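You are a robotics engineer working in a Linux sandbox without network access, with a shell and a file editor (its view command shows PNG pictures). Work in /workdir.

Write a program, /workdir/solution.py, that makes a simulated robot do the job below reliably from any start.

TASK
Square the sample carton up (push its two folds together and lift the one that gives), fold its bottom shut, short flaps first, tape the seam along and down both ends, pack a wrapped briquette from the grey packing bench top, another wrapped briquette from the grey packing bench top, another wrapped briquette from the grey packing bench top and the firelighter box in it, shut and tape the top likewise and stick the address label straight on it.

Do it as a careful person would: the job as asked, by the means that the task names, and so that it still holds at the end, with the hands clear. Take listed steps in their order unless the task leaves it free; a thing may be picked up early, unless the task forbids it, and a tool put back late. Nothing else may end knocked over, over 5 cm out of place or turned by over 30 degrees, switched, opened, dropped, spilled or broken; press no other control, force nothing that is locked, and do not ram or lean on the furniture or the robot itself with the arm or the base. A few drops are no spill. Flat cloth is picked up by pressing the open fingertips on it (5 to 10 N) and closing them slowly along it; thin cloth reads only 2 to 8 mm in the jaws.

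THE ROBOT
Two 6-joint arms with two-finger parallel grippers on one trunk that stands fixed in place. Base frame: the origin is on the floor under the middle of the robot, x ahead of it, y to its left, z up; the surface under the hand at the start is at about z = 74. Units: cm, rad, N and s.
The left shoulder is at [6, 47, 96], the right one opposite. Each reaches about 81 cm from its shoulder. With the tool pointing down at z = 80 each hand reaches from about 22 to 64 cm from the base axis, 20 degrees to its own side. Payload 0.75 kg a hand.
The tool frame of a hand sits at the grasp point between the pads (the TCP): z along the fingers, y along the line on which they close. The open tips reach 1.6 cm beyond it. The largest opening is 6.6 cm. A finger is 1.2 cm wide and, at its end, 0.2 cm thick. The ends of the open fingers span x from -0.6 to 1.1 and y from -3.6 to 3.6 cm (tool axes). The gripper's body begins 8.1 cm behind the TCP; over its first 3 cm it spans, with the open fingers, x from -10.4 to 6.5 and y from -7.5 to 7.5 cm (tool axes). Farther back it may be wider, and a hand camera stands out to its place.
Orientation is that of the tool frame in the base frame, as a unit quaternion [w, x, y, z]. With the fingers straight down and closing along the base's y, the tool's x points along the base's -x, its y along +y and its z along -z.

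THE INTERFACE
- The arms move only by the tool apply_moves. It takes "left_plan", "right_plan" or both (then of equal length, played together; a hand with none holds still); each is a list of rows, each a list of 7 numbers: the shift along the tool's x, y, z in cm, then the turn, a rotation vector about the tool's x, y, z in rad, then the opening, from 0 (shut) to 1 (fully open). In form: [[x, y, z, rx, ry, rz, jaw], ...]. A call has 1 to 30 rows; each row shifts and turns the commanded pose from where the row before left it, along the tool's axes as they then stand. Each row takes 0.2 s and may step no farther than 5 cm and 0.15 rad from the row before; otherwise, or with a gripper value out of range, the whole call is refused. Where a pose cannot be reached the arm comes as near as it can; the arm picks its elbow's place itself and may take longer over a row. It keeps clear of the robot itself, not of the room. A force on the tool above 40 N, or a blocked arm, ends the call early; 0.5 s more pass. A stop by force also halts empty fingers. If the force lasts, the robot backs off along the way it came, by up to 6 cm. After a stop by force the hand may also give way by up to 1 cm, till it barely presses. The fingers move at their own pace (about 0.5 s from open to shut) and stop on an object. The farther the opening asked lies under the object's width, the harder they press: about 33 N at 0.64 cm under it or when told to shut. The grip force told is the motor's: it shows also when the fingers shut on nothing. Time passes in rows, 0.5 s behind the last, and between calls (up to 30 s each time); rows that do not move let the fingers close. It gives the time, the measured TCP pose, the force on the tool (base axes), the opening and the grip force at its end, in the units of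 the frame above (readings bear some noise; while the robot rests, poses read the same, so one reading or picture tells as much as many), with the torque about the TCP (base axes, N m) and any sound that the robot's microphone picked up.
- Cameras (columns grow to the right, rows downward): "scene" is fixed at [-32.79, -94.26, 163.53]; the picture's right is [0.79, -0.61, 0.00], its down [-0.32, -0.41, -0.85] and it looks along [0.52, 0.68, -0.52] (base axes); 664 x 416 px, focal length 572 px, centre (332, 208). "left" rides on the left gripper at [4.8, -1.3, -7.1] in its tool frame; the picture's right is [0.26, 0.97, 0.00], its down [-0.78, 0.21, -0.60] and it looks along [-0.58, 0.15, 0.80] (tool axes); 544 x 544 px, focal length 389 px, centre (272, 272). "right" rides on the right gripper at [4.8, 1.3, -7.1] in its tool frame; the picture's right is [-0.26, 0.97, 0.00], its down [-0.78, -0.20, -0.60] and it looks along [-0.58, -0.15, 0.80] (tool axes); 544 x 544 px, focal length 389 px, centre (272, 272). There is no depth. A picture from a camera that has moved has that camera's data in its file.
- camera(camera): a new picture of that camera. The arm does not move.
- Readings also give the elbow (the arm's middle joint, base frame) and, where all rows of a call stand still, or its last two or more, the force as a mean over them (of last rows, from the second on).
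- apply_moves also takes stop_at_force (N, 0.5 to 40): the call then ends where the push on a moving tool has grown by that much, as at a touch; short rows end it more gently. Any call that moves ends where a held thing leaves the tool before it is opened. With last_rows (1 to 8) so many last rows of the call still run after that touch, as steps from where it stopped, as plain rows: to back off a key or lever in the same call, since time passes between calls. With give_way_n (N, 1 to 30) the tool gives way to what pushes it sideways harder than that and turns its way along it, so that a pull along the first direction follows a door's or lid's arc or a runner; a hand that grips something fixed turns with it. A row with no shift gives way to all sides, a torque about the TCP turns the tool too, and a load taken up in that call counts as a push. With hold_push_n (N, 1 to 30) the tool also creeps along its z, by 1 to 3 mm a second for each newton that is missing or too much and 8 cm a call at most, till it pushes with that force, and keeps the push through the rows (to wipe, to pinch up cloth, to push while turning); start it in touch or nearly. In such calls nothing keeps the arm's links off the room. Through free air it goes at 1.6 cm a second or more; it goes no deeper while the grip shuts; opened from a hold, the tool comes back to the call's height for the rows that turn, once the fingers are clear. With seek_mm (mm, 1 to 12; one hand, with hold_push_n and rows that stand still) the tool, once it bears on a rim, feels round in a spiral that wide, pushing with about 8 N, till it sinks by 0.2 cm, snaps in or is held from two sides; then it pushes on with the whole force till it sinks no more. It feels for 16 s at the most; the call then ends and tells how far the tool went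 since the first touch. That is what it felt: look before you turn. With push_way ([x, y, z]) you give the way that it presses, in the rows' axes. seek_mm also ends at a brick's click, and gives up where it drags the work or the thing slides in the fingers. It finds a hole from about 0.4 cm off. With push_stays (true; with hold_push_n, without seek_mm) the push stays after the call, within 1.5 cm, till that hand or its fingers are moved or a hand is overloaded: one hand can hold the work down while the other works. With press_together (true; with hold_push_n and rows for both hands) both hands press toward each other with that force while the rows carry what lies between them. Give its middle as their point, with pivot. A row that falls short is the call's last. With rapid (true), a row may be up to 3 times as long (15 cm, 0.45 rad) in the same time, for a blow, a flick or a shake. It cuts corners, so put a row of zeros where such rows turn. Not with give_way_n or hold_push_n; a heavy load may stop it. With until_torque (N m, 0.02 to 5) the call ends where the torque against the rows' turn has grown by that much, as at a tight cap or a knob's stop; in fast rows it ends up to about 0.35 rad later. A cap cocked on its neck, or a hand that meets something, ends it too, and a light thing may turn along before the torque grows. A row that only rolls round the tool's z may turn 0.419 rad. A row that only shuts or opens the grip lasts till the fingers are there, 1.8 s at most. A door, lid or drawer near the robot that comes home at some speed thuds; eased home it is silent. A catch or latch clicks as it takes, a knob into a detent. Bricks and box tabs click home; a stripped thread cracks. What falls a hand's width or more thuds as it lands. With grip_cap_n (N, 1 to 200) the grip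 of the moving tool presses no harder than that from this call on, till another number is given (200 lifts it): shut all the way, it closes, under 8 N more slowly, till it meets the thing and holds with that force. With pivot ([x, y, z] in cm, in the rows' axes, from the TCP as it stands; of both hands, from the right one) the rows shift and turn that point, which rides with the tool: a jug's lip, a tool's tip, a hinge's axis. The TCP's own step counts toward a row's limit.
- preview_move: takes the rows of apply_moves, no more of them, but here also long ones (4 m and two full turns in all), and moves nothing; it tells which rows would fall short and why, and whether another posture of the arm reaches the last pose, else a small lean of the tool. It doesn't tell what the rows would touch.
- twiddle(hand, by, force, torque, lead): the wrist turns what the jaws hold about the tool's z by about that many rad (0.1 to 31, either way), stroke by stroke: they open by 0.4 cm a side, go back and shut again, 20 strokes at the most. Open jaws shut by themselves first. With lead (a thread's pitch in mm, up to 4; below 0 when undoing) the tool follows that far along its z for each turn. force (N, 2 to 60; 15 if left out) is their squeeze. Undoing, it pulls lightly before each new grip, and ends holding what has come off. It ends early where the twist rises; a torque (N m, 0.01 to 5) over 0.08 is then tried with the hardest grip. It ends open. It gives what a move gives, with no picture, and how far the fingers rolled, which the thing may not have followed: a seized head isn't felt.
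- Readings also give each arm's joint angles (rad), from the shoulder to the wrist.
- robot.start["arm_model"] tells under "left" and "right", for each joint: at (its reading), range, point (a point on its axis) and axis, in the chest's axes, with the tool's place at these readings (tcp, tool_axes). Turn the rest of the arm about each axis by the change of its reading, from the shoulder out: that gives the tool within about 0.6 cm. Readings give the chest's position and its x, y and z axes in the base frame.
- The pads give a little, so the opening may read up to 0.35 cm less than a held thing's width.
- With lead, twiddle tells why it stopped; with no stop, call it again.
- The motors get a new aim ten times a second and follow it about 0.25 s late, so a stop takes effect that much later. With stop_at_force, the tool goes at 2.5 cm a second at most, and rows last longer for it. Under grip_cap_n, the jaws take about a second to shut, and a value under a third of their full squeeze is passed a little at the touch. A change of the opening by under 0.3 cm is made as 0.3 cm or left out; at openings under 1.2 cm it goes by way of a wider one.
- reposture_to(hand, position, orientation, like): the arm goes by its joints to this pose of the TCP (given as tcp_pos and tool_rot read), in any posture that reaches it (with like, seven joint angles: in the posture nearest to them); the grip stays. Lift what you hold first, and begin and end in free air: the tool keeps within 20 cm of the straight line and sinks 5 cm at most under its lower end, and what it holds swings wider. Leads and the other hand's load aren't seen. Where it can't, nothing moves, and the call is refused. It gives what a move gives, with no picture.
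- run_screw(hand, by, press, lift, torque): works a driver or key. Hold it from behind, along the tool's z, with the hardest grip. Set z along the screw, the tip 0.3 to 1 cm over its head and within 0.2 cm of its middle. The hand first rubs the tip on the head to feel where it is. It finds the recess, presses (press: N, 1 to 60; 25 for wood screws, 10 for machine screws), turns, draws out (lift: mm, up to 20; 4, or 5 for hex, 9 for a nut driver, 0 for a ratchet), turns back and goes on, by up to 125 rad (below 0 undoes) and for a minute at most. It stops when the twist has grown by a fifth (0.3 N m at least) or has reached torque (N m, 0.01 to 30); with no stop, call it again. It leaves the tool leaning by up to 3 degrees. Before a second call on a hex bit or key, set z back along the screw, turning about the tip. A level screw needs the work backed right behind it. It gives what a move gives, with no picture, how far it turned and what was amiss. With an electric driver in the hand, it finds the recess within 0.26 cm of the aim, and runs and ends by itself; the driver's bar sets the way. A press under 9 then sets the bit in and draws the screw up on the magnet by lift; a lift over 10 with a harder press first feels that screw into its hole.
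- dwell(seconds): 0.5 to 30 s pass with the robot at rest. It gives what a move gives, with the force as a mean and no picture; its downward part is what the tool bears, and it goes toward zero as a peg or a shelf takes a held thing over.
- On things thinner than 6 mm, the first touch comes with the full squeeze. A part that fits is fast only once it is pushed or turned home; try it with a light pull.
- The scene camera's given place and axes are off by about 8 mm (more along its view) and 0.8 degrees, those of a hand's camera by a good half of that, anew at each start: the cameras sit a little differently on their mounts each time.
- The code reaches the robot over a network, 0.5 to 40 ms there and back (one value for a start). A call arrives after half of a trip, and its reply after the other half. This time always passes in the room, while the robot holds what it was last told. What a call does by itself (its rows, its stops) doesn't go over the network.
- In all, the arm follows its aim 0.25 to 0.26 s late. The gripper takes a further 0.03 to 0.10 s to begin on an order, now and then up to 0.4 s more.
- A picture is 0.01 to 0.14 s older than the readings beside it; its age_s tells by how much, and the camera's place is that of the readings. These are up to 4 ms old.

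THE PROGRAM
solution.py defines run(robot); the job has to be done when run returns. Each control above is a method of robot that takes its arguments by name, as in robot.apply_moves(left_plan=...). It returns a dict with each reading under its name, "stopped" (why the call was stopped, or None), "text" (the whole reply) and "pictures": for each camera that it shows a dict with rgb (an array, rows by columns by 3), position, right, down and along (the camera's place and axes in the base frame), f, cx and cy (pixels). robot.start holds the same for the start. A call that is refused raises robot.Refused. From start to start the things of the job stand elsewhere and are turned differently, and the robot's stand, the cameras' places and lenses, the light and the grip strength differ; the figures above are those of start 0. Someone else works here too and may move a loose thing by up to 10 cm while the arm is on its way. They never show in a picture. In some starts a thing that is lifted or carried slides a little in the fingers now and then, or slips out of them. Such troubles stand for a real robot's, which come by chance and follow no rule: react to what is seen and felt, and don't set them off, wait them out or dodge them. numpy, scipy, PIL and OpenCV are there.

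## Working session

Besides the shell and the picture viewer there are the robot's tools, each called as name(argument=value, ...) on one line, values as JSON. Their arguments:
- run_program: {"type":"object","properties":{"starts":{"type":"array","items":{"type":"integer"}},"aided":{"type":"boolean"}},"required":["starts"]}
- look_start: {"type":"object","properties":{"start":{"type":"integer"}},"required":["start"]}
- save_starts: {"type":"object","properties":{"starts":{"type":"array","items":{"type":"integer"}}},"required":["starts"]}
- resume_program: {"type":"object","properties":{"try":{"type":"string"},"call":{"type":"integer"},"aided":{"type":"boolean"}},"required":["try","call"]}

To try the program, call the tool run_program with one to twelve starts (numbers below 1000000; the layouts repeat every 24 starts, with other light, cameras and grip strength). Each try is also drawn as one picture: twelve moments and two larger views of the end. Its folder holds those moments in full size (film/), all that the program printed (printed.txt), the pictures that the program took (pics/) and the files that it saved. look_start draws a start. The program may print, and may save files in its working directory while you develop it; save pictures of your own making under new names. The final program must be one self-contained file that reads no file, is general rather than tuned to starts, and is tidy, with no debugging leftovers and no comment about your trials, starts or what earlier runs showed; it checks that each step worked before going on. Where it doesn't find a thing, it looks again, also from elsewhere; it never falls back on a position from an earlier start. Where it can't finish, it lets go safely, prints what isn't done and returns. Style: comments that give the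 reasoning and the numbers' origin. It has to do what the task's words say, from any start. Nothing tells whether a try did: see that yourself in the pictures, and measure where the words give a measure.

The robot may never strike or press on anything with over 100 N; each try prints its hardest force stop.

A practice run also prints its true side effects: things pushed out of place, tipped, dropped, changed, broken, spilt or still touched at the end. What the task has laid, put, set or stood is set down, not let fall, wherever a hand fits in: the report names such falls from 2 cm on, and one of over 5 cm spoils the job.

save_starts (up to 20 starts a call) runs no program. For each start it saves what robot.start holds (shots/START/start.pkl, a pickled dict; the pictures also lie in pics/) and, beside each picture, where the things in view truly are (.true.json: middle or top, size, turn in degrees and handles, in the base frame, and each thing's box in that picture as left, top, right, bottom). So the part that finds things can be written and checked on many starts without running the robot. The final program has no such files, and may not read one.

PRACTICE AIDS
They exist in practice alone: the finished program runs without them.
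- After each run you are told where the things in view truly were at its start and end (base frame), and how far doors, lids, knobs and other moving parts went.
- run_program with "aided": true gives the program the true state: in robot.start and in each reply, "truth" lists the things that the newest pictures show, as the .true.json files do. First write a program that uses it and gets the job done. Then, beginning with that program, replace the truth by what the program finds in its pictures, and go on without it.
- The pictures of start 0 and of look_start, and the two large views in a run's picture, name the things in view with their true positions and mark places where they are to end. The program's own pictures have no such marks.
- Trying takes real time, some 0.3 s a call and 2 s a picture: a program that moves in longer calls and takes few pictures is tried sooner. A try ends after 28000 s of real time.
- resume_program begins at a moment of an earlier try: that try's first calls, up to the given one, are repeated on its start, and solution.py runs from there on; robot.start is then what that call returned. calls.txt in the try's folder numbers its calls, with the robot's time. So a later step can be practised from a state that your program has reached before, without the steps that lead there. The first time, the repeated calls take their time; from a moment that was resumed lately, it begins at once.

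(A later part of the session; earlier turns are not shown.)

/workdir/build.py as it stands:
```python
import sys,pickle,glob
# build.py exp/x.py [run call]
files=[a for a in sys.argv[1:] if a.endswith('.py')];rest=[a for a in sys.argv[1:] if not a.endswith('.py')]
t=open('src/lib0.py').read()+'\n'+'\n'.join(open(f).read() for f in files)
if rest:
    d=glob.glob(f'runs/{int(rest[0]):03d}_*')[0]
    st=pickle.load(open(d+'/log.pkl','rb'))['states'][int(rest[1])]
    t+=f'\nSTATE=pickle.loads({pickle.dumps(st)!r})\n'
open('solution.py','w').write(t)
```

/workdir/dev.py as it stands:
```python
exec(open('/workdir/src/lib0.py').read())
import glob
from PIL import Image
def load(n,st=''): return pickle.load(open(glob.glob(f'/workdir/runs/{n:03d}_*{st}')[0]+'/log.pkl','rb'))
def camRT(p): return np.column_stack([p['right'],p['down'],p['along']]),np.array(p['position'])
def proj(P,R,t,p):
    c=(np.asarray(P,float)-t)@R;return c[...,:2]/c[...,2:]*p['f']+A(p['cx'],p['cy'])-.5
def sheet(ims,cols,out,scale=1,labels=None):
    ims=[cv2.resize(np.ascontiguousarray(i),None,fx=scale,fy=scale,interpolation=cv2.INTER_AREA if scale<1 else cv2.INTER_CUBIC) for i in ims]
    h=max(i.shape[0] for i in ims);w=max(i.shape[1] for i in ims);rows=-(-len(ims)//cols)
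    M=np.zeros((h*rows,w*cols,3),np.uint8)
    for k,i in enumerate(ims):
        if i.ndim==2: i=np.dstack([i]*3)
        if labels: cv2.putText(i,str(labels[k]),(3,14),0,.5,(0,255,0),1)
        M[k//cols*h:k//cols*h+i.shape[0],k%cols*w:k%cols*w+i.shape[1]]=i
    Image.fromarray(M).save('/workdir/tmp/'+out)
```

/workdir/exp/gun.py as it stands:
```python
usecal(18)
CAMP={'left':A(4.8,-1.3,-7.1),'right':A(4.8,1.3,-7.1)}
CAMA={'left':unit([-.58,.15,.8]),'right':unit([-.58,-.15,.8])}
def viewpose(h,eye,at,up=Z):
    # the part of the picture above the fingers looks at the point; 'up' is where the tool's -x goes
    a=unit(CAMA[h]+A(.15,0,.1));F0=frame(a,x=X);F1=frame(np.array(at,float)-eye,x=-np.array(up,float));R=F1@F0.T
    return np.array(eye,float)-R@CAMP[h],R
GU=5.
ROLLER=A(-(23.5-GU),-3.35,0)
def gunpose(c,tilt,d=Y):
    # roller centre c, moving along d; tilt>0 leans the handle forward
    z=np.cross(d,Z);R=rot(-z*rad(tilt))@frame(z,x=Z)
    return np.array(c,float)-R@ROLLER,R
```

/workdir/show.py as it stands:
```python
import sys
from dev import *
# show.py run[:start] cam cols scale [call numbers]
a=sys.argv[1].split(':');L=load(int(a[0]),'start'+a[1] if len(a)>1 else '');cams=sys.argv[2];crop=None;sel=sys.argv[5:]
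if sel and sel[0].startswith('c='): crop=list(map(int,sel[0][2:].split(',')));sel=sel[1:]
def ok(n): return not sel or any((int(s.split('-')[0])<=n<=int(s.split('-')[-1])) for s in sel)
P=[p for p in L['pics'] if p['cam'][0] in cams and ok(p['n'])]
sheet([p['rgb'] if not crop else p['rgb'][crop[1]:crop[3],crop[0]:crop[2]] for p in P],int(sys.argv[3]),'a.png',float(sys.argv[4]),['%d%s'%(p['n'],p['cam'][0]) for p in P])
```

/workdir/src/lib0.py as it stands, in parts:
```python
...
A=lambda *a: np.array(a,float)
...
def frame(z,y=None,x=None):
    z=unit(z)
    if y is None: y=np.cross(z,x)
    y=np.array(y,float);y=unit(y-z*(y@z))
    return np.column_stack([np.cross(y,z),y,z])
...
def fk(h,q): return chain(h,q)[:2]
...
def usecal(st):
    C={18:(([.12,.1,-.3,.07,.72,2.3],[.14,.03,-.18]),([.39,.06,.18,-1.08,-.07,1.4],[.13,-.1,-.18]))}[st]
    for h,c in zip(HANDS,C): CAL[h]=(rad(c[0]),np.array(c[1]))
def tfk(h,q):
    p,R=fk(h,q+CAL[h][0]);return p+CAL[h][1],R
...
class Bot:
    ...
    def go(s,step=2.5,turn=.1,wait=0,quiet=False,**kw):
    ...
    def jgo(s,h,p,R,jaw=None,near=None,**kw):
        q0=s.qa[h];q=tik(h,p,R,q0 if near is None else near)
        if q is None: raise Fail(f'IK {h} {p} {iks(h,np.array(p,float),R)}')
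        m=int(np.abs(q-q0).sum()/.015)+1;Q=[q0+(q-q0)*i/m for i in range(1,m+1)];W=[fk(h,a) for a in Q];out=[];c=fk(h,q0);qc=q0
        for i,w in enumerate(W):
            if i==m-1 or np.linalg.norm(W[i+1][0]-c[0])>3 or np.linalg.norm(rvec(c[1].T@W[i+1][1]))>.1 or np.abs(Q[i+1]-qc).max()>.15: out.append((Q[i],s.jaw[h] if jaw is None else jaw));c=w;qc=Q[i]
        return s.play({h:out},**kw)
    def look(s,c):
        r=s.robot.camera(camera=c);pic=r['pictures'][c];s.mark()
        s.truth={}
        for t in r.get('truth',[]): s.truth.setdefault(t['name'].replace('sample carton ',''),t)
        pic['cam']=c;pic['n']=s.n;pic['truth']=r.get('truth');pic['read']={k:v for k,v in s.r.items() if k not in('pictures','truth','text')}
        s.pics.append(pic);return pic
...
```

View /workdir/tmp/a.png

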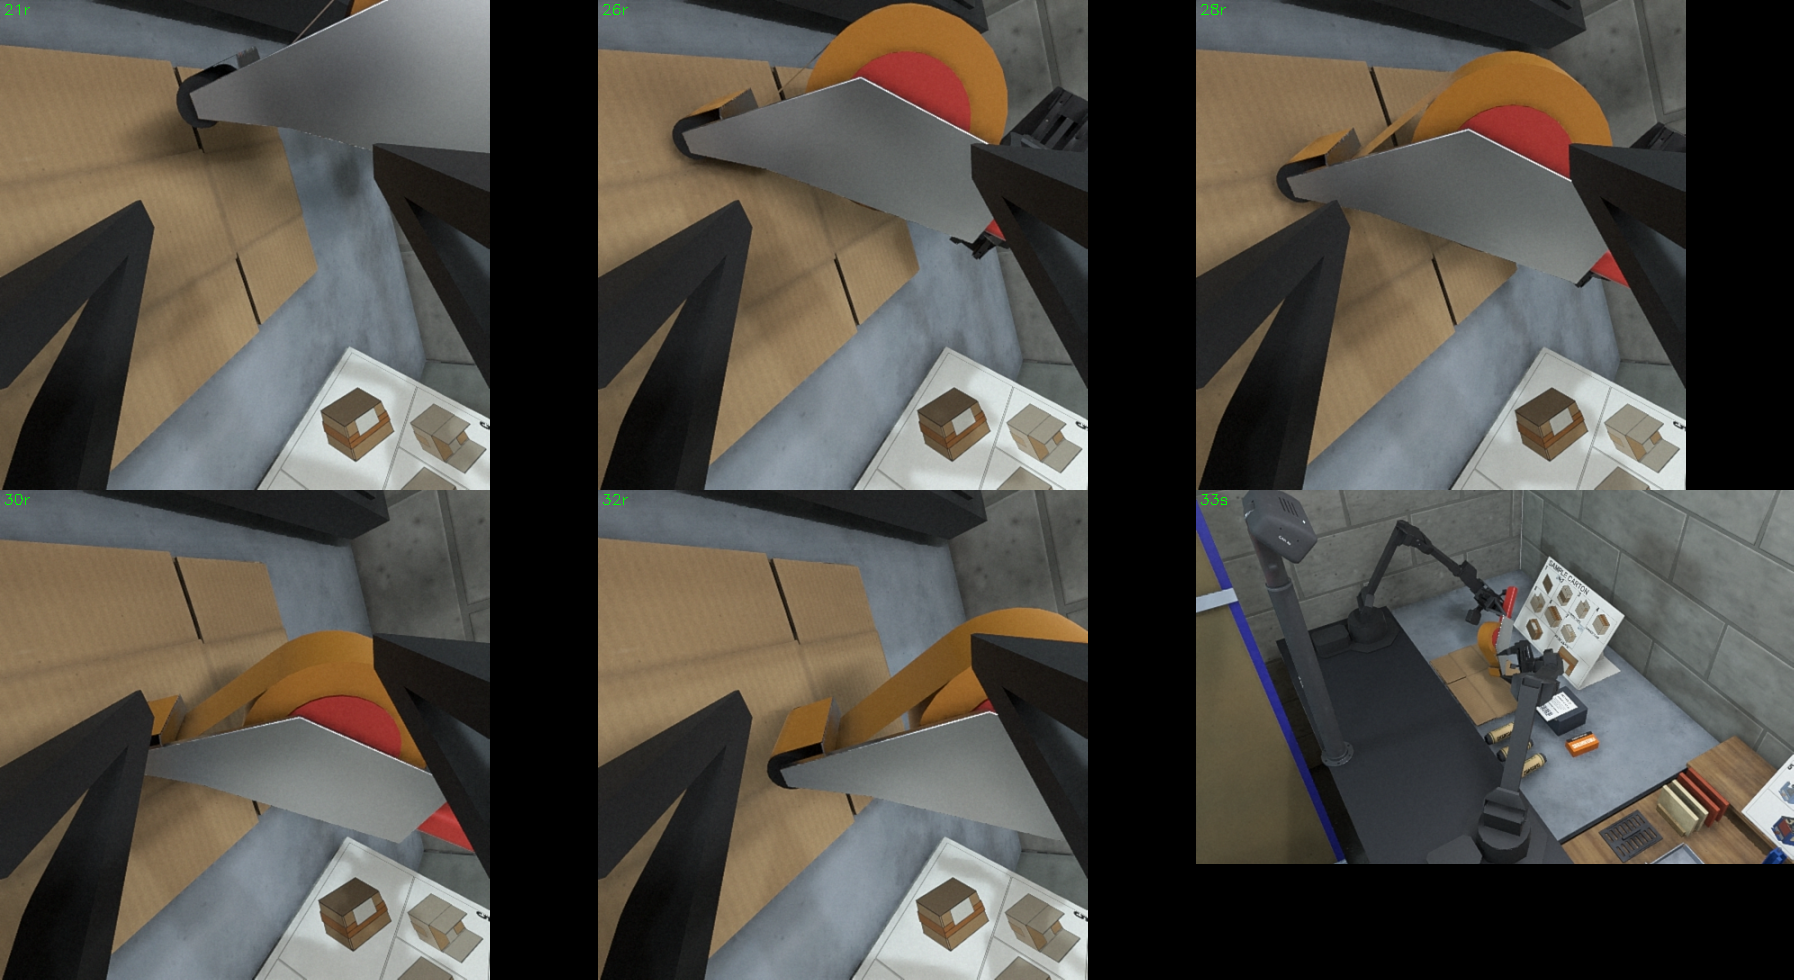

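```bash
cd /workdir && sed -i 's/ROLLER=A(-(23.5-GU),-3.35,0)/ROLLER=A(-(23.1-GU),-3.7,0)/' exp/gun.py && cat > exp/t2.py <<'E'
def main(b):
    b.jgo('left',*gunpose([27,14,84],0,X))
    b.go(right=viewpose('right',A(28,0,97),A(28,25,78),X))
    for t,x0,x1 in((70,31,37),(40,36,42),(40,33,27),(-30,36,41)):
        b.go(left=gunpose([x0,25,82],t,X),quiet=True)
        b.go(left=[gunpose([x0,25,77],t,X),gunpose([x0,25,74.7],t,X)],step=.7,wait=4);print(b.r['left_wrist_torque'])
        b.go(left=gunpose([x1,25,74.7],t,X),step=.5,wait=2);b.look('right')
        b.go(left=gunpose([x1,25,80],t,X),step=.7,wait=2);b.look('right')
E
python3 build.py exp/gun.py exp/t2.py 11 17
```

```text
(no output)
```

resume_program(try="runs/011_start18", call=17, aided=true)

```text
start 18: the program ran to its end; ended at 79 s after 26 calls; force stops 0; side effects: order gun is still touched; picture: runs/015_start18/film.png
truly, at the start (base frame, cm): wrapped briquette middle [27.0, -18.9, 75.9], turned 2.0 degrees; sample carton inside top [30.0, 21.5, 81.8], turned -90.0 degrees; wrapped briquette middle [27.0, -26.3, 75.9], turned 4.0 degrees; wrapped briquette middle [27.0, -11.5, 75.9], turned 0.0 degrees; firelighter box middle [46.0, -27.4, 75.5], turned 174.0 degrees; address label middle [44.5, -14.5, 81.5], turned -90.0 degrees; sample carton left wall middle [34.5, 25.0, 74.8], turned to 2.0 degrees (shut 90.0, open 0.0); sample carton left top flap middle [43.0, 25.0, 74.8], turned to 0.0 degrees (shut 90.0, open 0.0); sample carton front top flap middle [43.4, 21.5, 74.2], turned to 0.0 degrees (shut 90.0, open 0.0); sample carton back wall middle [34.5, 6.5, 75.1], turned to 178.0 degrees (shut 90.0, open 0.0); sample carton back top flap middle [43.4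, 6.5, 75.1], turned to 0.0 degrees (shut 90.0, open 0.0); sample carton left bottom flap middle [26.0, 25.0, 74.8], turned to 0.0 degrees (shut 90.0, open 0.0); sample carton front bottom flap middle [25.6, 21.5, 74.2], turned to 0.0 degrees (shut 90.0, open 0.0); sample carton right wall middle [34.5, 3.0, 74.4], turned to 2.0 degrees (shut 90.0, open 0.0); sample carton back bottom flap middle [25.6, 6.5, 75.1], turned to 0.0 degrees (shut 90.0, open 0.0); label feeder middle [47.1, -14.5, 77.7], turned -90.0 degrees
truly, at the end (base frame, cm): wrapped briquette middle [27.0, -18.9, 75.9], turned 2.0 degrees; sample carton inside top [30.0, 21.5, 81.8], turned -90.0 degrees; wrapped briquette middle [27.0, -26.3, 75.9], turned 4.0 degrees; wrapped briquette middle [27.0, -11.5, 75.9], turned 0.0 degrees; firelighter box middle [46.0, -27.4, 75.5], turned 174.0 degrees; address label middle [44.5, -14.5, 81.5], turned -90.0 degrees; red tape gun middle [29.4, 24.8, 88.5], turned -4.0 degrees; sample carton back bottom flap middle [25.6, 6.5, 75.1], turned to 0.0 degrees (shut 90.0, open 0.0); sample carton back wall middle [34.5, 6.5, 75.1], turned to 178.0 degrees (shut 90.0, open 0.0); sample carton left bottom flap middle [26.0, 25.0, 74.8], turned to 0.3 degrees (shut 90.0, open 0.0); sample carton left wall middle [34.5, 25.0, 74.8], turned to 2.0 degrees (shut 90.0, open 0.0); sample carton front bottom flap middle [25.6, 21.5, 74.2], turned to -0.0 degrees (shut 90.0, open 0.0); sample carton back top flap middle [43.4, 6.5, 75.1], turned to 0.0 degrees (shut 90.0, open 0.0); sample carton left top flap middle [43.0, 25.0, 74.8], turned to 0.4 degrees (shut 90.0, open 0.0); sample carton front top flap middle [43.4, 21.5, 74.2], turned to 0.0 degrees (shut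 90.0, open 0.0); label feeder middle [47.1, -14.5, 77.7], turned -90.0 degrees
truly, parts that move: sample carton left wall turns from 90 (shut) to 0 (open) degrees: 2 at the start, 2 to 2 on the way, 2 at the end; sample carton left top flap turns from 90 (shut) to 0 (open) degrees: 0 at the start, 0 to 0.4 on the way, 0.4 at the end; sample carton front top flap turns from 90 (shut) to 0 (open) degrees: 0 at the start, 0 to 0 on the way, 0 at the end; sample carton back wall turns from 90 (shut) to 0 (open) degrees: 178 at the start, 178 to 178 on the way, 178 at the end; sample carton back top flap turns from 90 (shut) to 0 (open) degrees: 0 at the start, 0 to 0 on the way, 0 at the end; sample carton left bottom flap turns from 90 (shut) to 0 (open) degrees: 0 at the start, 0 to 0.5 on the way, 0.3 at the end; sample carton front bottom flap turns from 90 (shut) to 0 (open) degrees: 0 at the start, 0 to 0 on the way, -0 at the end; sample carton right wall turns from 90 (shut) to 0 (open) degrees: 2 at the start, 2 to 2 on the way, 2 at the end
#18 l [ 23.3  14.  102.1] d [-0.1  0.1 -0.5] r0.9 F [ 0. -1. -3.] g 2.16  
#19 r [29.3  6.8 91.7] d [-0.1 -0.1 -0.5] r0.5 F [ 4.  4. -3.] g 6.6  
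#21 l [46.7 25.  84.4] d [0.  0.1 0.2] r2.9 F [-3.  0.  4.] g 2.16  
[0.02, 0.65, -0.02]
#22 l [52.7 25.  84.4] d [-0.2 -0.1  0.2] r2.9 F [-4.  0.  3.] g 2.16  
#24 l [52.7 25.  89.7] d [-0.3  0.  -1. ] r1.6 F [ 5.  0. -8.] g 2.16  
#27 l [44.8 25.  90.9] d [0.2 0.  0.6] r3.5 F [-1.  0.  7.] g 2.2  
[0.09, 0.73, 0.02]
#28 l [50.8 25.  90.9] d [-0.3  0.   0.3] r3.0 F [-5.  1.  5.] g 2.24  
#30 l [50.8 25.  96.2] d [-0.2  0.  -0.9] r1.0 F [ 5. -0. -7.] g 2.16  
#33 l [41.8 25.  90.9] d [0.2 0.1 0.5] r3.4 F [-2.  0.  8.] g 2.24  
[0.05, 0.75, 0.05]
#34 l [35.8 25.  90.9] d [0.2 0.3 0.2] r4.1 F [4. 1. 3.] g 2.24  
#36 l [35.8 25.  96.2] d [-0.2  0.1 -0.6] r1.5 F [ 3. -0. -7.] g 2.16  
#39 l [23.7 25.  88.5] d [-0.1  0.   0.1] r4.1 F [-2.  0.  5.] g 2.24  
[0.07, -0.69, 0.05]
#40 l [28.7 25.  88.5] d [-0.1 -0.   0.1] r4.5 F [-3.  0.  2.] g 2.24  
#42 l [28.7 25.  93.8] d [-0.3  0.  -0.4] r1.0 F [ 3. -0. -8.] g 2.16
```

```bash
cd /workdir && python3 show.py 15 lrs 4 0.7
```

```text
(no output)
```

View /workdir/tmp/a.png

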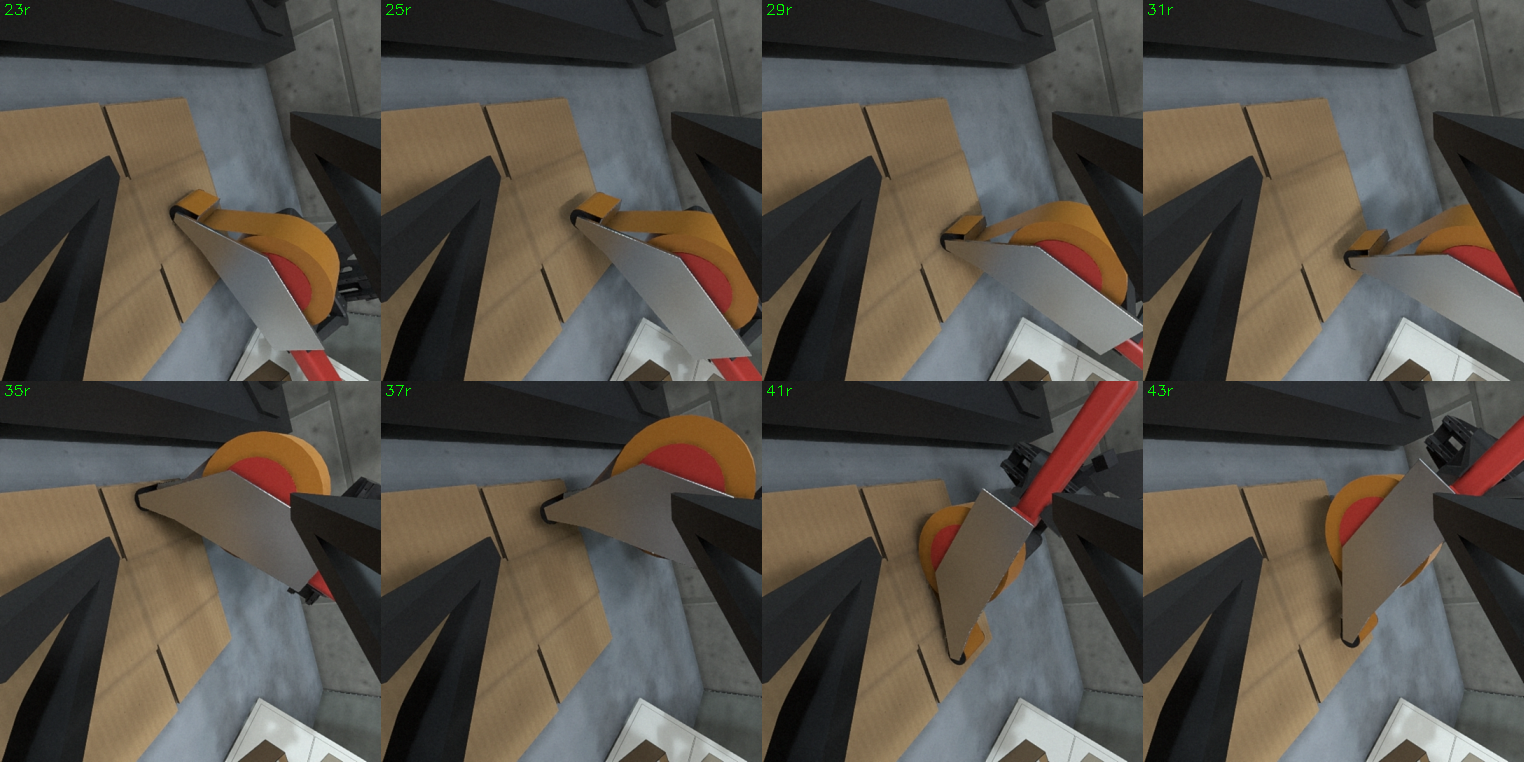

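```bash
cd /workdir && cat > tmp/lay.py <<'E'
import json,glob,pickle,numpy as np
for s in range(24):
    T={};B={}
    for f in glob.glob(f'shots/{s}/pics/*.true.json'):
        J=json.load(open(f));J=J if isinstance(J,list) else J.get('things',J)
        for t in J:
            if t['name']=='wrapped briquette': B[tuple(t['centre'])]=t
            else: T[t['name']]=t
    def f(n):
        t=T.get(n) if isinstance(n,str) else n
        if t is None: return '      -       '
        c=t.get('centre',t.get('top'));return '(%3.0f,%3.0f,%4.0f)'%(c[0],c[1],t.get('yaw',0))
    t=T.get('sample carton inside');c='      -       '
    if t:
        a=np.radians(t['yaw']);ex=np.array([np.cos(a),np.sin(a)]);ey=np.array([-ex[1],ex[0]]);p=np.array(t['top'][:2])+4.5*ey+7.5*ex;c='(%3.0f,%3.0f,%4.0f)'%(*p,t['yaw'])
    print('%2d'%s,'C',c,'G',f('red tape gun'),'F',f('label feeder'),'Lf',f('carton leaflet'),'Bx',f('firelighter box'),*[f(b) for b in sorted(B.values(),key=lambda t:-t['centre'][1])])
    if s==0: print([(k,v.get('centre',v.get('top')),v.get('size')) for k,v in T.items() if 'bench' in k or 'leaf' in k])
E
python3 tmp/lay.py; cat calfit.py calfit2.py exp/cal.py
```

```text
 0 C ( 41, 38, -61) G       -        F       -        Lf       -        Bx ( 49, -9, 163) ( 33, 14, -12) ( 38,  5,  -2) ( 33, -2,  -4)
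[]
 1 C ( 34, 22,-129) G       -        F ( 49, -6, -77) Lf       -        Bx ( 47,-29,-163) ( 33, -4,   9) ( 28,-13,  15) ( 26,-24, -24)
 2 C ( 37, 16,-125) G       -        F ( 47,-13, -82) Lf       -        Bx ( 49,-28,-171) ( 27, -6,  -9) ( 29,-14,   6) ( 34,-30, -69)
 3 C ( 41, 23, -78) G       -        F ( 49, -9, -53) Lf       -        Bx ( 40,-24,-141) ( 26, -3, -23) ( 30,-14, -15) ( 28,-25,-136)
 4 C ( 36, 19,-119) G       -        F ( 47,-11, -96) Lf       -        Bx ( 53,-23,  -9) ( 31,-14,-124) ( 31,-29,  -1) ( 29,-36,  19)
 5 C ( 33, 22, -77) G       -        F ( 48, -8,-107) Lf ( 68, 14, -87) Bx ( 43,-22,   2) ( 27, -2,  12) ( 31,-18,  -5) ( 41,-34,-116)
 6 C ( 32, 14, -53) G       -        F ( 49,-19,-103) Lf ( 71,  3, -91) Bx ( 38,-38, 110) ( 27, -8, -23) ( 26,-18,  23) ( 35,-29, 175)
 7 C ( 54, 33, -73) G       -        F ( 58,  8, -76) Lf       -        Bx ( 40,-16,  70) ( 34, 16, -38) ( 34,  7,   5) ( 42, -4,  -4)
 8 C ( 43, 19, -90) G       -        F ( 45,-10,-108) Lf       -        Bx ( 38,-23,   3) ( 27, -4, -11) ( 30,-14,  30) ( 33,-32,  -8)
 9 C ( 29, 25, -71) G       -        F ( 48,  5, -70) Lf       -        Bx ( 54,-10, 106) ( 34,  1,-118) ( 28,-13,   0) ( 28,-23,  48)
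10 C ( 34, 14, -90) G       -        F ( 47,-14, -90) Lf       -        Bx ( 49,-30, -29) ( 27,-12,   0) ( 27,-19,   2) ( 37,-29,  75)
11 C ( 34, 24, -90) G ( 36, 57,  10) F ( 47, -4, -90) Lf ( 69, 24, -90) Bx ( 52,-16,  -2) ( 27, -2,   0) ( 27, -9,   2) ( 45,-26,   3)
12 C ( 37, 20,-127) G       -        F ( 45, -7, -74) Lf       -        Bx ( 50,-21, -63) ( 26, -3,  18) ( 29,-13,  -8) ( 29,-25, -16)
13 C ( 34, 19, -90) G       -        F ( 47,-10, -90) Lf       -        Bx ( 40,-24, -35) ( 27, -6,   0) ( 27,-14,   2) ( 27,-21,   4)
14 C ( 34, 19, -90) G       -        F       -        Lf       -        Bx ( 48,-29, -64) ( 27, -6,   0) ( 27,-14,   2) ( 27,-21,   4)
15 C ( 34, 29, -90) G       -        F ( 47,  0, -90) Lf       -        Bx ( 47,-19, 122) ( 36, -1,  89) ( 27, -4,   2) ( 33,-12, 172)
16 C ( 38, 25, -93) G       -        F       -        Lf       -        Bx ( 51,-24,  -6) ( 27,  1,   0) ( 31, -8,  29) ( 28,-19,   4)
17 C ( 38, 21, -81) G       -        F ( 48, -6, -94) Lf       -        Bx ( 44,-32, -60) ( 32, -4,   6) ( 29,-17, -23) ( 43,-19, 153)
18 C ( 34, 14, -90) G       -        F ( 47,-14, -90) Lf       -        Bx ( 46,-27, 174) ( 27,-12,   0) ( 27,-19,   2) ( 27,-26,   4)
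19 C ( 35, 15,-109) G       -        F ( 48, -9, -72) Lf       -        Bx ( 53,-23,  28) ( 28, -7,   3) ( 26,-18, -12) ( 38,-26, 114)
20 C ( 31, 22,-116) G       -        F       -        Lf ( 63, 20, -90) Bx ( 50,-28,  41) ( 27, -5,-161) ( 34,-14, -13) ( 26,-22,  -3)
21 C ( 38, 37, -95) G       -        F       -        Lf       -        Bx ( 49, -3, -15) ( 34, 15,  20) ( 40,  6, -11) ( 40,-14, -13)
22 C ( 34, 29, -90) G       -        F ( 47,  0, -90) Lf       -        Bx ( 39,-18, -83) ( 27,  4,   0) ( 27, -4,   2) ( 27,-11,   4)
23 C ( 34, 24, -90) G       -        F ( 47, -4, -90) Lf ( 69, 24, -90) Bx ( 44,-24, 160) ( 27, -2,   0) ( 32, -9,-177) ( 27,-16,   4)
from dev import *
from scipy.ndimage import map_coordinates
def feats(p,fm):
    im=cv2.GaussianBlur(p['rgb'].astype(np.float32),(0,0),.7)
    return (im[...,0]-im[...,2]),im.sum(2)/3
def segs(y0):
    # y0: y of fold L ; (a,b,outward,kind,group)
    S=[]
    for sx in(-1,1):
        S.append((A(34.5+sx*12.7,y0-16,75.2),A(34.5+sx*12.7,y0-36,75.2),X*sx,'e',0,[A(-sx*.4,0,-.95)]))
        S.append((A(34.5+sx*12.7,y0-1,74.3),A(34.5+sx*12.7,y0-14,74.3),X*sx,'e',1,[A(0,0,-.3),A(-sx*.4,0,.65)]))
        S.append((A(34.5+sx*6,y0-.3,74.65),A(34.5+sx*12,y0-.3,74.65),Y,'e',2,[A(0,0,-.65)]))
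        S.append((A(34.5+sx*6,y0-36.7,75.2),A(34.5+sx*12,y0-36.7,75.2),-Y,'e',3,[A(0,0,-.65)]))
        S.append((A(34.5+sx*5.1,y0-17,75.2),A(34.5+sx*5.1,y0-35,75.2),X*sx,'c',6,[]))
    S.append((A(30.5,y0,74.65),A(38.5,y0,74.65),Y,'e',4,[A(0,0,-.65)]))
    S.append((A(30.5,y0-37,75.2),A(38.5,y0-37,75.2),-Y,'e',5,[A(0,0,-.65)]))
    return S
def match(p,F,fm,S,R,t,rng,sh):
    out=[]
    for a,b,o,kind,g,alt in S:
        P=a+(b-a)*np.linspace(0,1,int(np.linalg.norm(b-a)*2))[:,None];P0=P.copy();P=P+o*sh[g]
        u=proj(P,R,t,p);d=unit(u[-1]-u[0]);n=A(-d[1],d[0])
        if n@(proj(P[0]+o*.1,R,t,p)-u[0])<0:n=-n
        best=max([A(0,0,0)]+alt,key=lambda v:(proj(P+v,R,t,p)@n).mean());P=P+best;P0=P0+best;u=proj(P,R,t,p)
        if kind=='c' and rng>8: continue
        s=np.arange(-rng-3,rng+3.01,.25);G=u[:,None]+s[:,None]*n
        v=map_coordinates(F[0 if kind=='e' else 1],[G[...,1],G[...,0]],order=1)
        bad=map_coordinates(fm,[G[...,1],G[...,0]],order=0,cval=1)
        if kind=='e': sc=v[:,6:-18]-v[:,18:-6];sc[(bad[:,:-24]+bad[:,24:])>0]=0;th=12
        else: sc=(v[:,:-24]+v[:,24:])/2-v[:,12:-12];sc[bad.any(1)]=0;th=1.5
        k=sc.argmax(1);ok=sc.max(1)>th
        for i in np.where(ok)[0]: out.append([*P0[i],*n,(u[i]@n)+s[k[i]+12],g,*o,1 if kind=='e' else .3])
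    return np.array(out)
def res(M,R,t,p,sh): return ((proj(M[:,:3]+M[:,7:10]*sh[M[:,6].astype(int)][:,None],R,t,p)*M[:,3:5]).sum(1)-M[:,5])*M[:,10]
if __name__=='__main__':
  D={};sh=np.zeros(7);ims=[]
  for st,y0 in((10,32.5),(18,32.5),(13,37.5)):
    L=load(4,f'start{st}')
    for h in HANDS:
        P=[p for p in L['pics'] if p['cam']==h]
        fm=cv2.dilate((np.max([cv2.blur(p['rgb'],(5,5)).max(2) for p in P],0)<70).astype(np.uint8),np.ones((9,9)));ims.append(fm*255)
        D[st,h]=[]
        for p in P:
            R,t=camRT(p);F=feats(p,fm)
            for rng in(45,30,15,8,4,3):
                M=match(p,F,fm,segs(y0),R,t,rng,sh)
                r=least_squares(lambda x:np.r_[res(M,rot(x[:3])@R,t+x[3:],p,sh),x[3:]*(rng-3)],np.zeros(6),loss='soft_l1',f_scale=rng/8)
                R=rot(r.x[:3])@R;t=t+r.x[3:]
            R0,t0=camRT(p);q=np.delete(p['read'][h+'_joint angles'],2)
            if st==10: print(h,q,deg(rvec(R@R0.T)),t-t0,len(M),np.median(np.abs(r.fun)).round(2))
            D[st,h].append(({k:v for k,v in p.items() if k!='rgb'},M,R,t,q,np.median(np.abs(r.fun))))
  pickle.dump(D,open('tmp/cal.pkl','wb'));sheet(ims,6,'a.png',.4)
from calfit import *
D=pickle.load(open('tmp/cal.pkl','rb'))
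def grav(h,q):
    p,R,P,Ax=chain(h,q);w=P[3];e=P[2]
    ms=[(0.79,SH[h]+(e-SH[h])*.68,1),(0.32,e+(w-e)*.35,2),(0.41,e+(w-e)*.84,3),(0.115,w+R[:,2]*4.7,4),(0.6,w+R[:,2]*11,5)]
    return np.array([sum(m*9.81*np.cross(c-P[j],-Z)@Ax[j]/100 for m,c,k in ms if k>=j) for j in range(6)])
G={'off':6,'cam':6,'brot':2,'bpos':3,'sag':3,'play':2,'gain':6,'load':6,'tool':2,'bl':6,'sh':7,'f':1,'len':2,'sgn':6}
def model(x,names,h,d):
    p,M,R1,t1,q,_,g,tau,Rm,tm=d;v={k:np.zeros(n) for k,n in G.items()};i=0
    for k in names: v[k]=x[i:i+G[k]];i+=G[k]
    dq=v['off']+v['gain']*q+v['load']*tau+v['bl']*np.tanh(tau/A(.3,.3,.2,.03,.03,.02))+v['sgn']*np.tanh(g/.03)
    dq[[1,2,4]]+=v['sag']*g[[1,2,4]];dq[3]+=v['play'][0]*g[3]+v['play'][1]*np.tanh(g[3]/.02)
    pp,R=fk(h,q+rad(dq));B=rot(rad([*v['brot'],0]));pp=SH[h]+B@(pp-SH[h])+v['bpos'];R=B@R
    return R@rot(rad(v['cam'][:3]))@Rm,pp+R@(tm+v['cam'][3:]),v,pp,R
for (st,h),L in D.items():
    for i,d in enumerate(L):
        p,M,R1,t1,q,e=d;r=p['read'];pp,R=fk(h,q);R0,t0=camRT(p)
        tau=jac(h,q).T@np.r_[np.array(r[h+'_ft_force'])/100,r[h+'_wrist_torque']]
        L[i]=(p,M[::6],R1,t1,q,e,grav(h,q),tau,R.T@R0,R.T@(t0-pp))
    D[st,h]=[d for d in L if d[5]<.3 and len(d[1])>30 and np.linalg.norm(d[3]-d[0]["position"])<3]
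import sys
if __name__=='__main__':
 for names in [a.split(',') for a in sys.argv[1:]]:
  print(names)
  for (st,h),L in D.items():
    def f(x):
        o=[]
        for d in L:
            R,t,v,_,_=model(x,names,h,d);p=dict(d[0]);p['f']*=1+v['f'][0]/100;o.append(res(d[1],R,t,p,v['sh']))
        return np.r_[np.concatenate(o),x*.5]
    r=least_squares(f,np.zeros(sum(G[k] for k in names)),max_nfev=6);v=model(r.x,names,h,L[0])[2]
    E=np.array([model(r.x,names,h,d)[3]-fk(h,d[4])[0] for d in L])
    print(st,h[0],len(L),'rms %.2f'%np.sqrt((r.fun**2).mean()),*[f'{k}{v[k]}' for k in names],'tcp',E.mean(0),E.std(0))
CAMP={'left':A(4.8,-1.3,-7.1),'right':A(4.8,1.3,-7.1)}
CAMA={'left':unit([-.58,.15,.8]),'right':unit([-.58,-.15,.8])}
def main(b):
    T={t['name']:t for t in b.robot.start['truth']}
    t=T['sample carton inside'];a=rad(t['yaw']);ex=A(np.cos(a),np.sin(a),0);ey=np.cross(Z,ex)
    c=A(*t['top'][:2],75)+4.5*ey+7.5*ex;print(c)
    rng=np.random.default_rng(1)
    D=frame(-Z,Y)
    b.go(left=([30,47,105],D),right=([30,-40,105],D));b.look('scene')
    for h in HANDS:
        n=0
        while n<(22 if h=='left' else 14):
            q=rng.uniform([-.3,-.7,.8,-1.4,0.2,-2.5],[1.5,.9,2.4,1.4,2.1,2.5])
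            p,R=fk(h,q)
            if p[2]<97 or p[2]>125 or p[0]>50 or p[0]<20 or p[1]>55: continue
            v=c-(p+R@CAMP[h])
            if unit(v)@(R@unit(CAMA[h]+A(.1,0,.1)))<np.cos(.17) or v[2]>-0.55*np.linalg.norm(v): continue
            q0=ik(h,*b.cmd[h],b.q(h));m=int(np.abs(q-q0).max()/.06)+1
            W=[fk(h,q0+(q-q0)*i/m) for i in range(1,m+1)]
            if min(w[0][2] for w in W)<95 or max(w[0][0] for w in W)>54 or max(w[0][1] for w in W)>58 or min(w[0][0] for w in W)<18: continue
            b.go(**{h:W},step=4,turn=.14,wait=1,quiet=True);b.look(h);n+=1
        q=ik(h,A(30,47*-SG[h],105),D);q0=ik(h,*b.cmd[h],b.q(h));m=int(np.abs(q-q0).max()/.06)+1
        b.go(**{h:[fk(h,q0+(q-q0)*i/m) for i in range(1,m+1)]},step=4,turn=.14)
```

```bash
cd /workdir && cat > exp/grip.py <<'E'
def main(b):
    b.go(right=([34,-35,105],frame(-Z,Y)),left=([30,15,95],frame(-Z,Y)))
    b.jgo('right',*viewpose('right',A(30,-22,106),A(30,15,106),-Z))
    for y in(Y,X,-X):
        for j in(1,0):
            b.go(left=(None,frame(-Z,y),j),wait=4,quiet=True);b.look('right')
            if y is Y: b.look('left')
        b.go(left=(None,frame(-Z,Y)),quiet=True)
    b.jgo('left',A(30,5,106),frame(-Y,x=-Z))
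    for j in(1,0):
        b.go(left=(None,None,j),wait=4,quiet=True);b.look('right')
    b.jgo('left',A(30,40,106),frame(-Z,Y),1)
    for e in(A(34,20,100),A(34,20,84),A(22,20,104)):
        b.jgo('left',*viewpose('left',e,A(17,20,78),X+Z*.01));b.look('left')
E
python3 build.py exp/gun.py exp/grip.py
```

```text
(no output)
```

run_program(starts=[18], aided=true)

```text
start 18: the program ran to its end; ended at 57 s after 33 calls; force stops 1, the hardest at 46 N; side effects: none; picture: runs/016_start18/film.png
truly, at the start (base frame, cm): wrapped briquette middle [27.0, -18.9, 75.9], turned 2.0 degrees; sample carton inside top [30.0, 21.5, 81.8], turned -90.0 degrees; wrapped briquette middle [27.0, -26.3, 75.9], turned 4.0 degrees; wrapped briquette middle [27.0, -11.5, 75.9], turned 0.0 degrees; firelighter box middle [46.0, -27.4, 75.5], turned 174.0 degrees; address label middle [44.5, -14.5, 81.5], turned -90.0 degrees; sample carton left wall middle [34.5, 25.0, 74.8], turned to 2.0 degrees (shut 90.0, open 0.0); sample carton left top flap middle [43.0, 25.0, 74.8], turned to 0.0 degrees (shut 90.0, open 0.0); sample carton front top flap middle [43.4, 21.5, 74.2], turned to 0.0 degrees (shut 90.0, open 0.0); sample carton back wall middle [34.5, 6.5, 75.1], turned to 178.0 degrees (shut 90.0, open 0.0); sample carton back top flap middle [43.4, 6.5, 75.1], turned to 0.0 degrees (shut 90.0, open 0.0); sample carton left bottom flap middle [26.0, 25.0, 74.8], turned to 0.0 degrees (shut 90.0, open 0.0); sample carton front bottom flap middle [25.6, 21.5, 74.2], turned to 0.0 degrees (shut 90.0, open 0.0); sample carton right wall middle [34.5, 3.0, 74.4], turned to 2.0 degrees (shut 90.0, open 0.0); sample carton back bottom flap middle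 [25.6, 6.5, 75.1], turned to 0.0 degrees (shut 90.0, open 0.0); label feeder middle [47.1, -14.5, 77.7], turned -90.0 degrees
truly, at the end (base frame, cm): sample carton middle [34.5, 21.5, 74.2], turned -90.0 degrees; wrapped briquette middle [27.0, -18.9, 75.9], turned 2.0 degrees; sample carton inside top [30.0, 21.5, 81.8], turned -90.0 degrees; wrapped briquette middle [27.0, -26.3, 75.9], turned 4.0 degrees; wrapped briquette middle [27.0, -11.5, 75.9], turned 0.0 degrees; firelighter box middle [46.0, -27.4, 75.5], turned 174.0 degrees; address label middle [44.5, -14.5, 81.5], turned -90.0 degrees; sample carton left bottom flap middle [26.0, 25.0, 74.8], turned to 0.0 degrees (shut 90.0, open 0.0); sample carton front bottom flap middle [25.6, 21.5, 74.2], turned to -0.0 degrees (shut 90.0, open 0.0); sample carton left wall middle [34.5, 25.0, 74.8], turned to 2.0 degrees (shut 90.0, open 0.0); sample carton back bottom flap middle [25.6, 6.5, 75.1], turned to 0.0 degrees (shut 90.0, open 0.0); sample carton back wall middle [34.5, 6.5, 75.1], turned to 178.0 degrees (shut 90.0, open 0.0); sample carton left top flap middle [43.0, 25.0, 74.8], turned to 0.3 degrees (shut 90.0, open 0.0); sample carton front top flap middle [43.4, 21.5, 74.2], turned to 0.1 degrees (shut 90.0, open 0.0); label feeder middle [47.1, -14.5, 77.7], turned -90.0 degrees; sample carton back top flap middle [43.4, 6.5, 75.1], turned to 0.0 degrees (shut 90.0, open 0.0)
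truly, parts that move: sample carton left wall turns from 90 (shut) to 0 (open) degrees: 2 at the start, 2 to 2 on the way, 2 at the end; sample carton left top flap turns from 90 (shut) to 0 (open) degrees: 0 at the start, 0 to 0.3 on the way, 0.3 at the end; sample carton front top flap turns from 90 (shut) to 0 (open) degrees: 0 at the start, 0 to 0.1 on the way, 0.1 at the end; sample carton back wall turns from 90 (shut) to 0 (open) degrees: 178 at the start, 178 to 178 on the way, 178 at the end; sample carton back top flap turns from 90 (shut) to 0 (open) degrees: 0 at the start, 0 to 0 on the way, 0 at the end; sample carton left bottom flap turns from 90 (shut) to 0 (open) degrees: 0 at the start, 0 to 0 on the way, 0 at the end; sample carton front bottom flap turns from 90 (shut) to 0 (open) degrees: 0 at the start, 0 to 0 on the way, -0 at the end; sample carton right wall turns from 90 (shut) to 0 (open) degrees: 2 at the start, 2 to 2 on the way, 2 at the end
#1 repost left [ 0.    0.    0.   -0.11  0.    0.  ]
#2 repost right [0.   0.   0.   0.06 0.   0.  ]
#3 l [30. 15. 95.] d [-0.1  0.  -0.1] r0.5 F [ 2. -5. -1.] g 6.6  
#3 r [ 34. -35. 105.] d [-0.1 -0.   0. ] r0.2 F [3. 0. 1.] g 6.6  
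#4 r [ 29.9 -13.4 104.7] d [-0.1 -0.1  0.1] r0.3 F [2. 1. 1.] g 6.6  
#22 l [ 30.   5. 106.] d [ 0.1 -0.  -0.2] r0.4 F [ 3. -3. -1.] g 0.0  
#27 l [ 30.  40. 106.] d [ 0.  -0.1 -0. ] r0.2 F [ 1. -1. -2.] g 6.6  
#28 l [29.8 20.1 92.4] d [-0.1  0.1  0.1] r0.3 F [-4.  2.  1.] g 6.6  
#30 l [26.3 20.1 80. ] d [ 2.4 -0.4  5.7] r9.4 F [1. 0. 6.] g 6.6 stopped in row 7 (left hand): the force on the tool passed its limit a 
#32 l [21.6 20.1 95.3] d [-0.3  0.2 -0.5] r0.3 F [ 4. -3. -1.] g 6.6
```

```bash
cd /workdir && cat >> dev.py <<'E'
def rq(p,h): return np.delete(p['read'][h+'_joint angles'],2)
def tcam(p):
    h=p['cam'];R,t=camRT(p)
    if h=='scene': return R,t
    q=rq(p,h);p0,R0=fk(h,q);p1,R1=tfk(h,q)
    return R1@R0.T@R,p1+R1@R0.T@(t-p0)
def rect(p,o,a,b,ra,rb,px=25,grid=1):
    U,V=np.meshgrid(np.arange(*ra,1/px),np.arange(*rb,1/px));W=o+U[...,None]*a+V[...,None]*b
    uv=proj(W,*tcam(p),p).astype(np.float32);im=cv2.remap(p['rgb'],uv[...,0],uv[...,1],cv2.INTER_CUBIC)
    im=(255*(im/255.)**.6).astype(np.uint8)
    for k in range(int(np.ceil(ra[0])),int(ra[1])):
        if k%grid==0: im[::(2 if k%5==0 else 8),int((k-ra[0])*px)]=(255,0,0) if k==0 else (0,255,0)
    for k in range(int(np.ceil(rb[0])),int(rb[1])):
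        if k%grid==0: im[int((k-rb[0])*px),::(2 if k%5==0 else 8)]=(255,0,0) if k==0 else (0,255,0)
    return im
E
cat > tmp/g.py <<'E'
import sys;sys.path.insert(0,'/workdir')
from dev import *
usecal(18)
L=load(16);P=[p for p in L['pics'] if p['cam']=='right'];ims=[]
for i,p in enumerate(P):
    o,R=tfk('left',rq(p,'left'))
    if i<2: ims.append(rect(p,o,R[:,0],R[:,2],(-14,10),(-22,3)))
    elif i<6: ims.append(rect(p,o,R[:,1],R[:,2],(-12,12),(-22,3)))
    else: ims.append(rect(p,o-8.5*R[:,2],R[:,1],R[:,0],(-12,12),(-14,11)))
sheet(ims,3,'a.png')
E
python3 tmp/g.py
```

```text
(no output)
```

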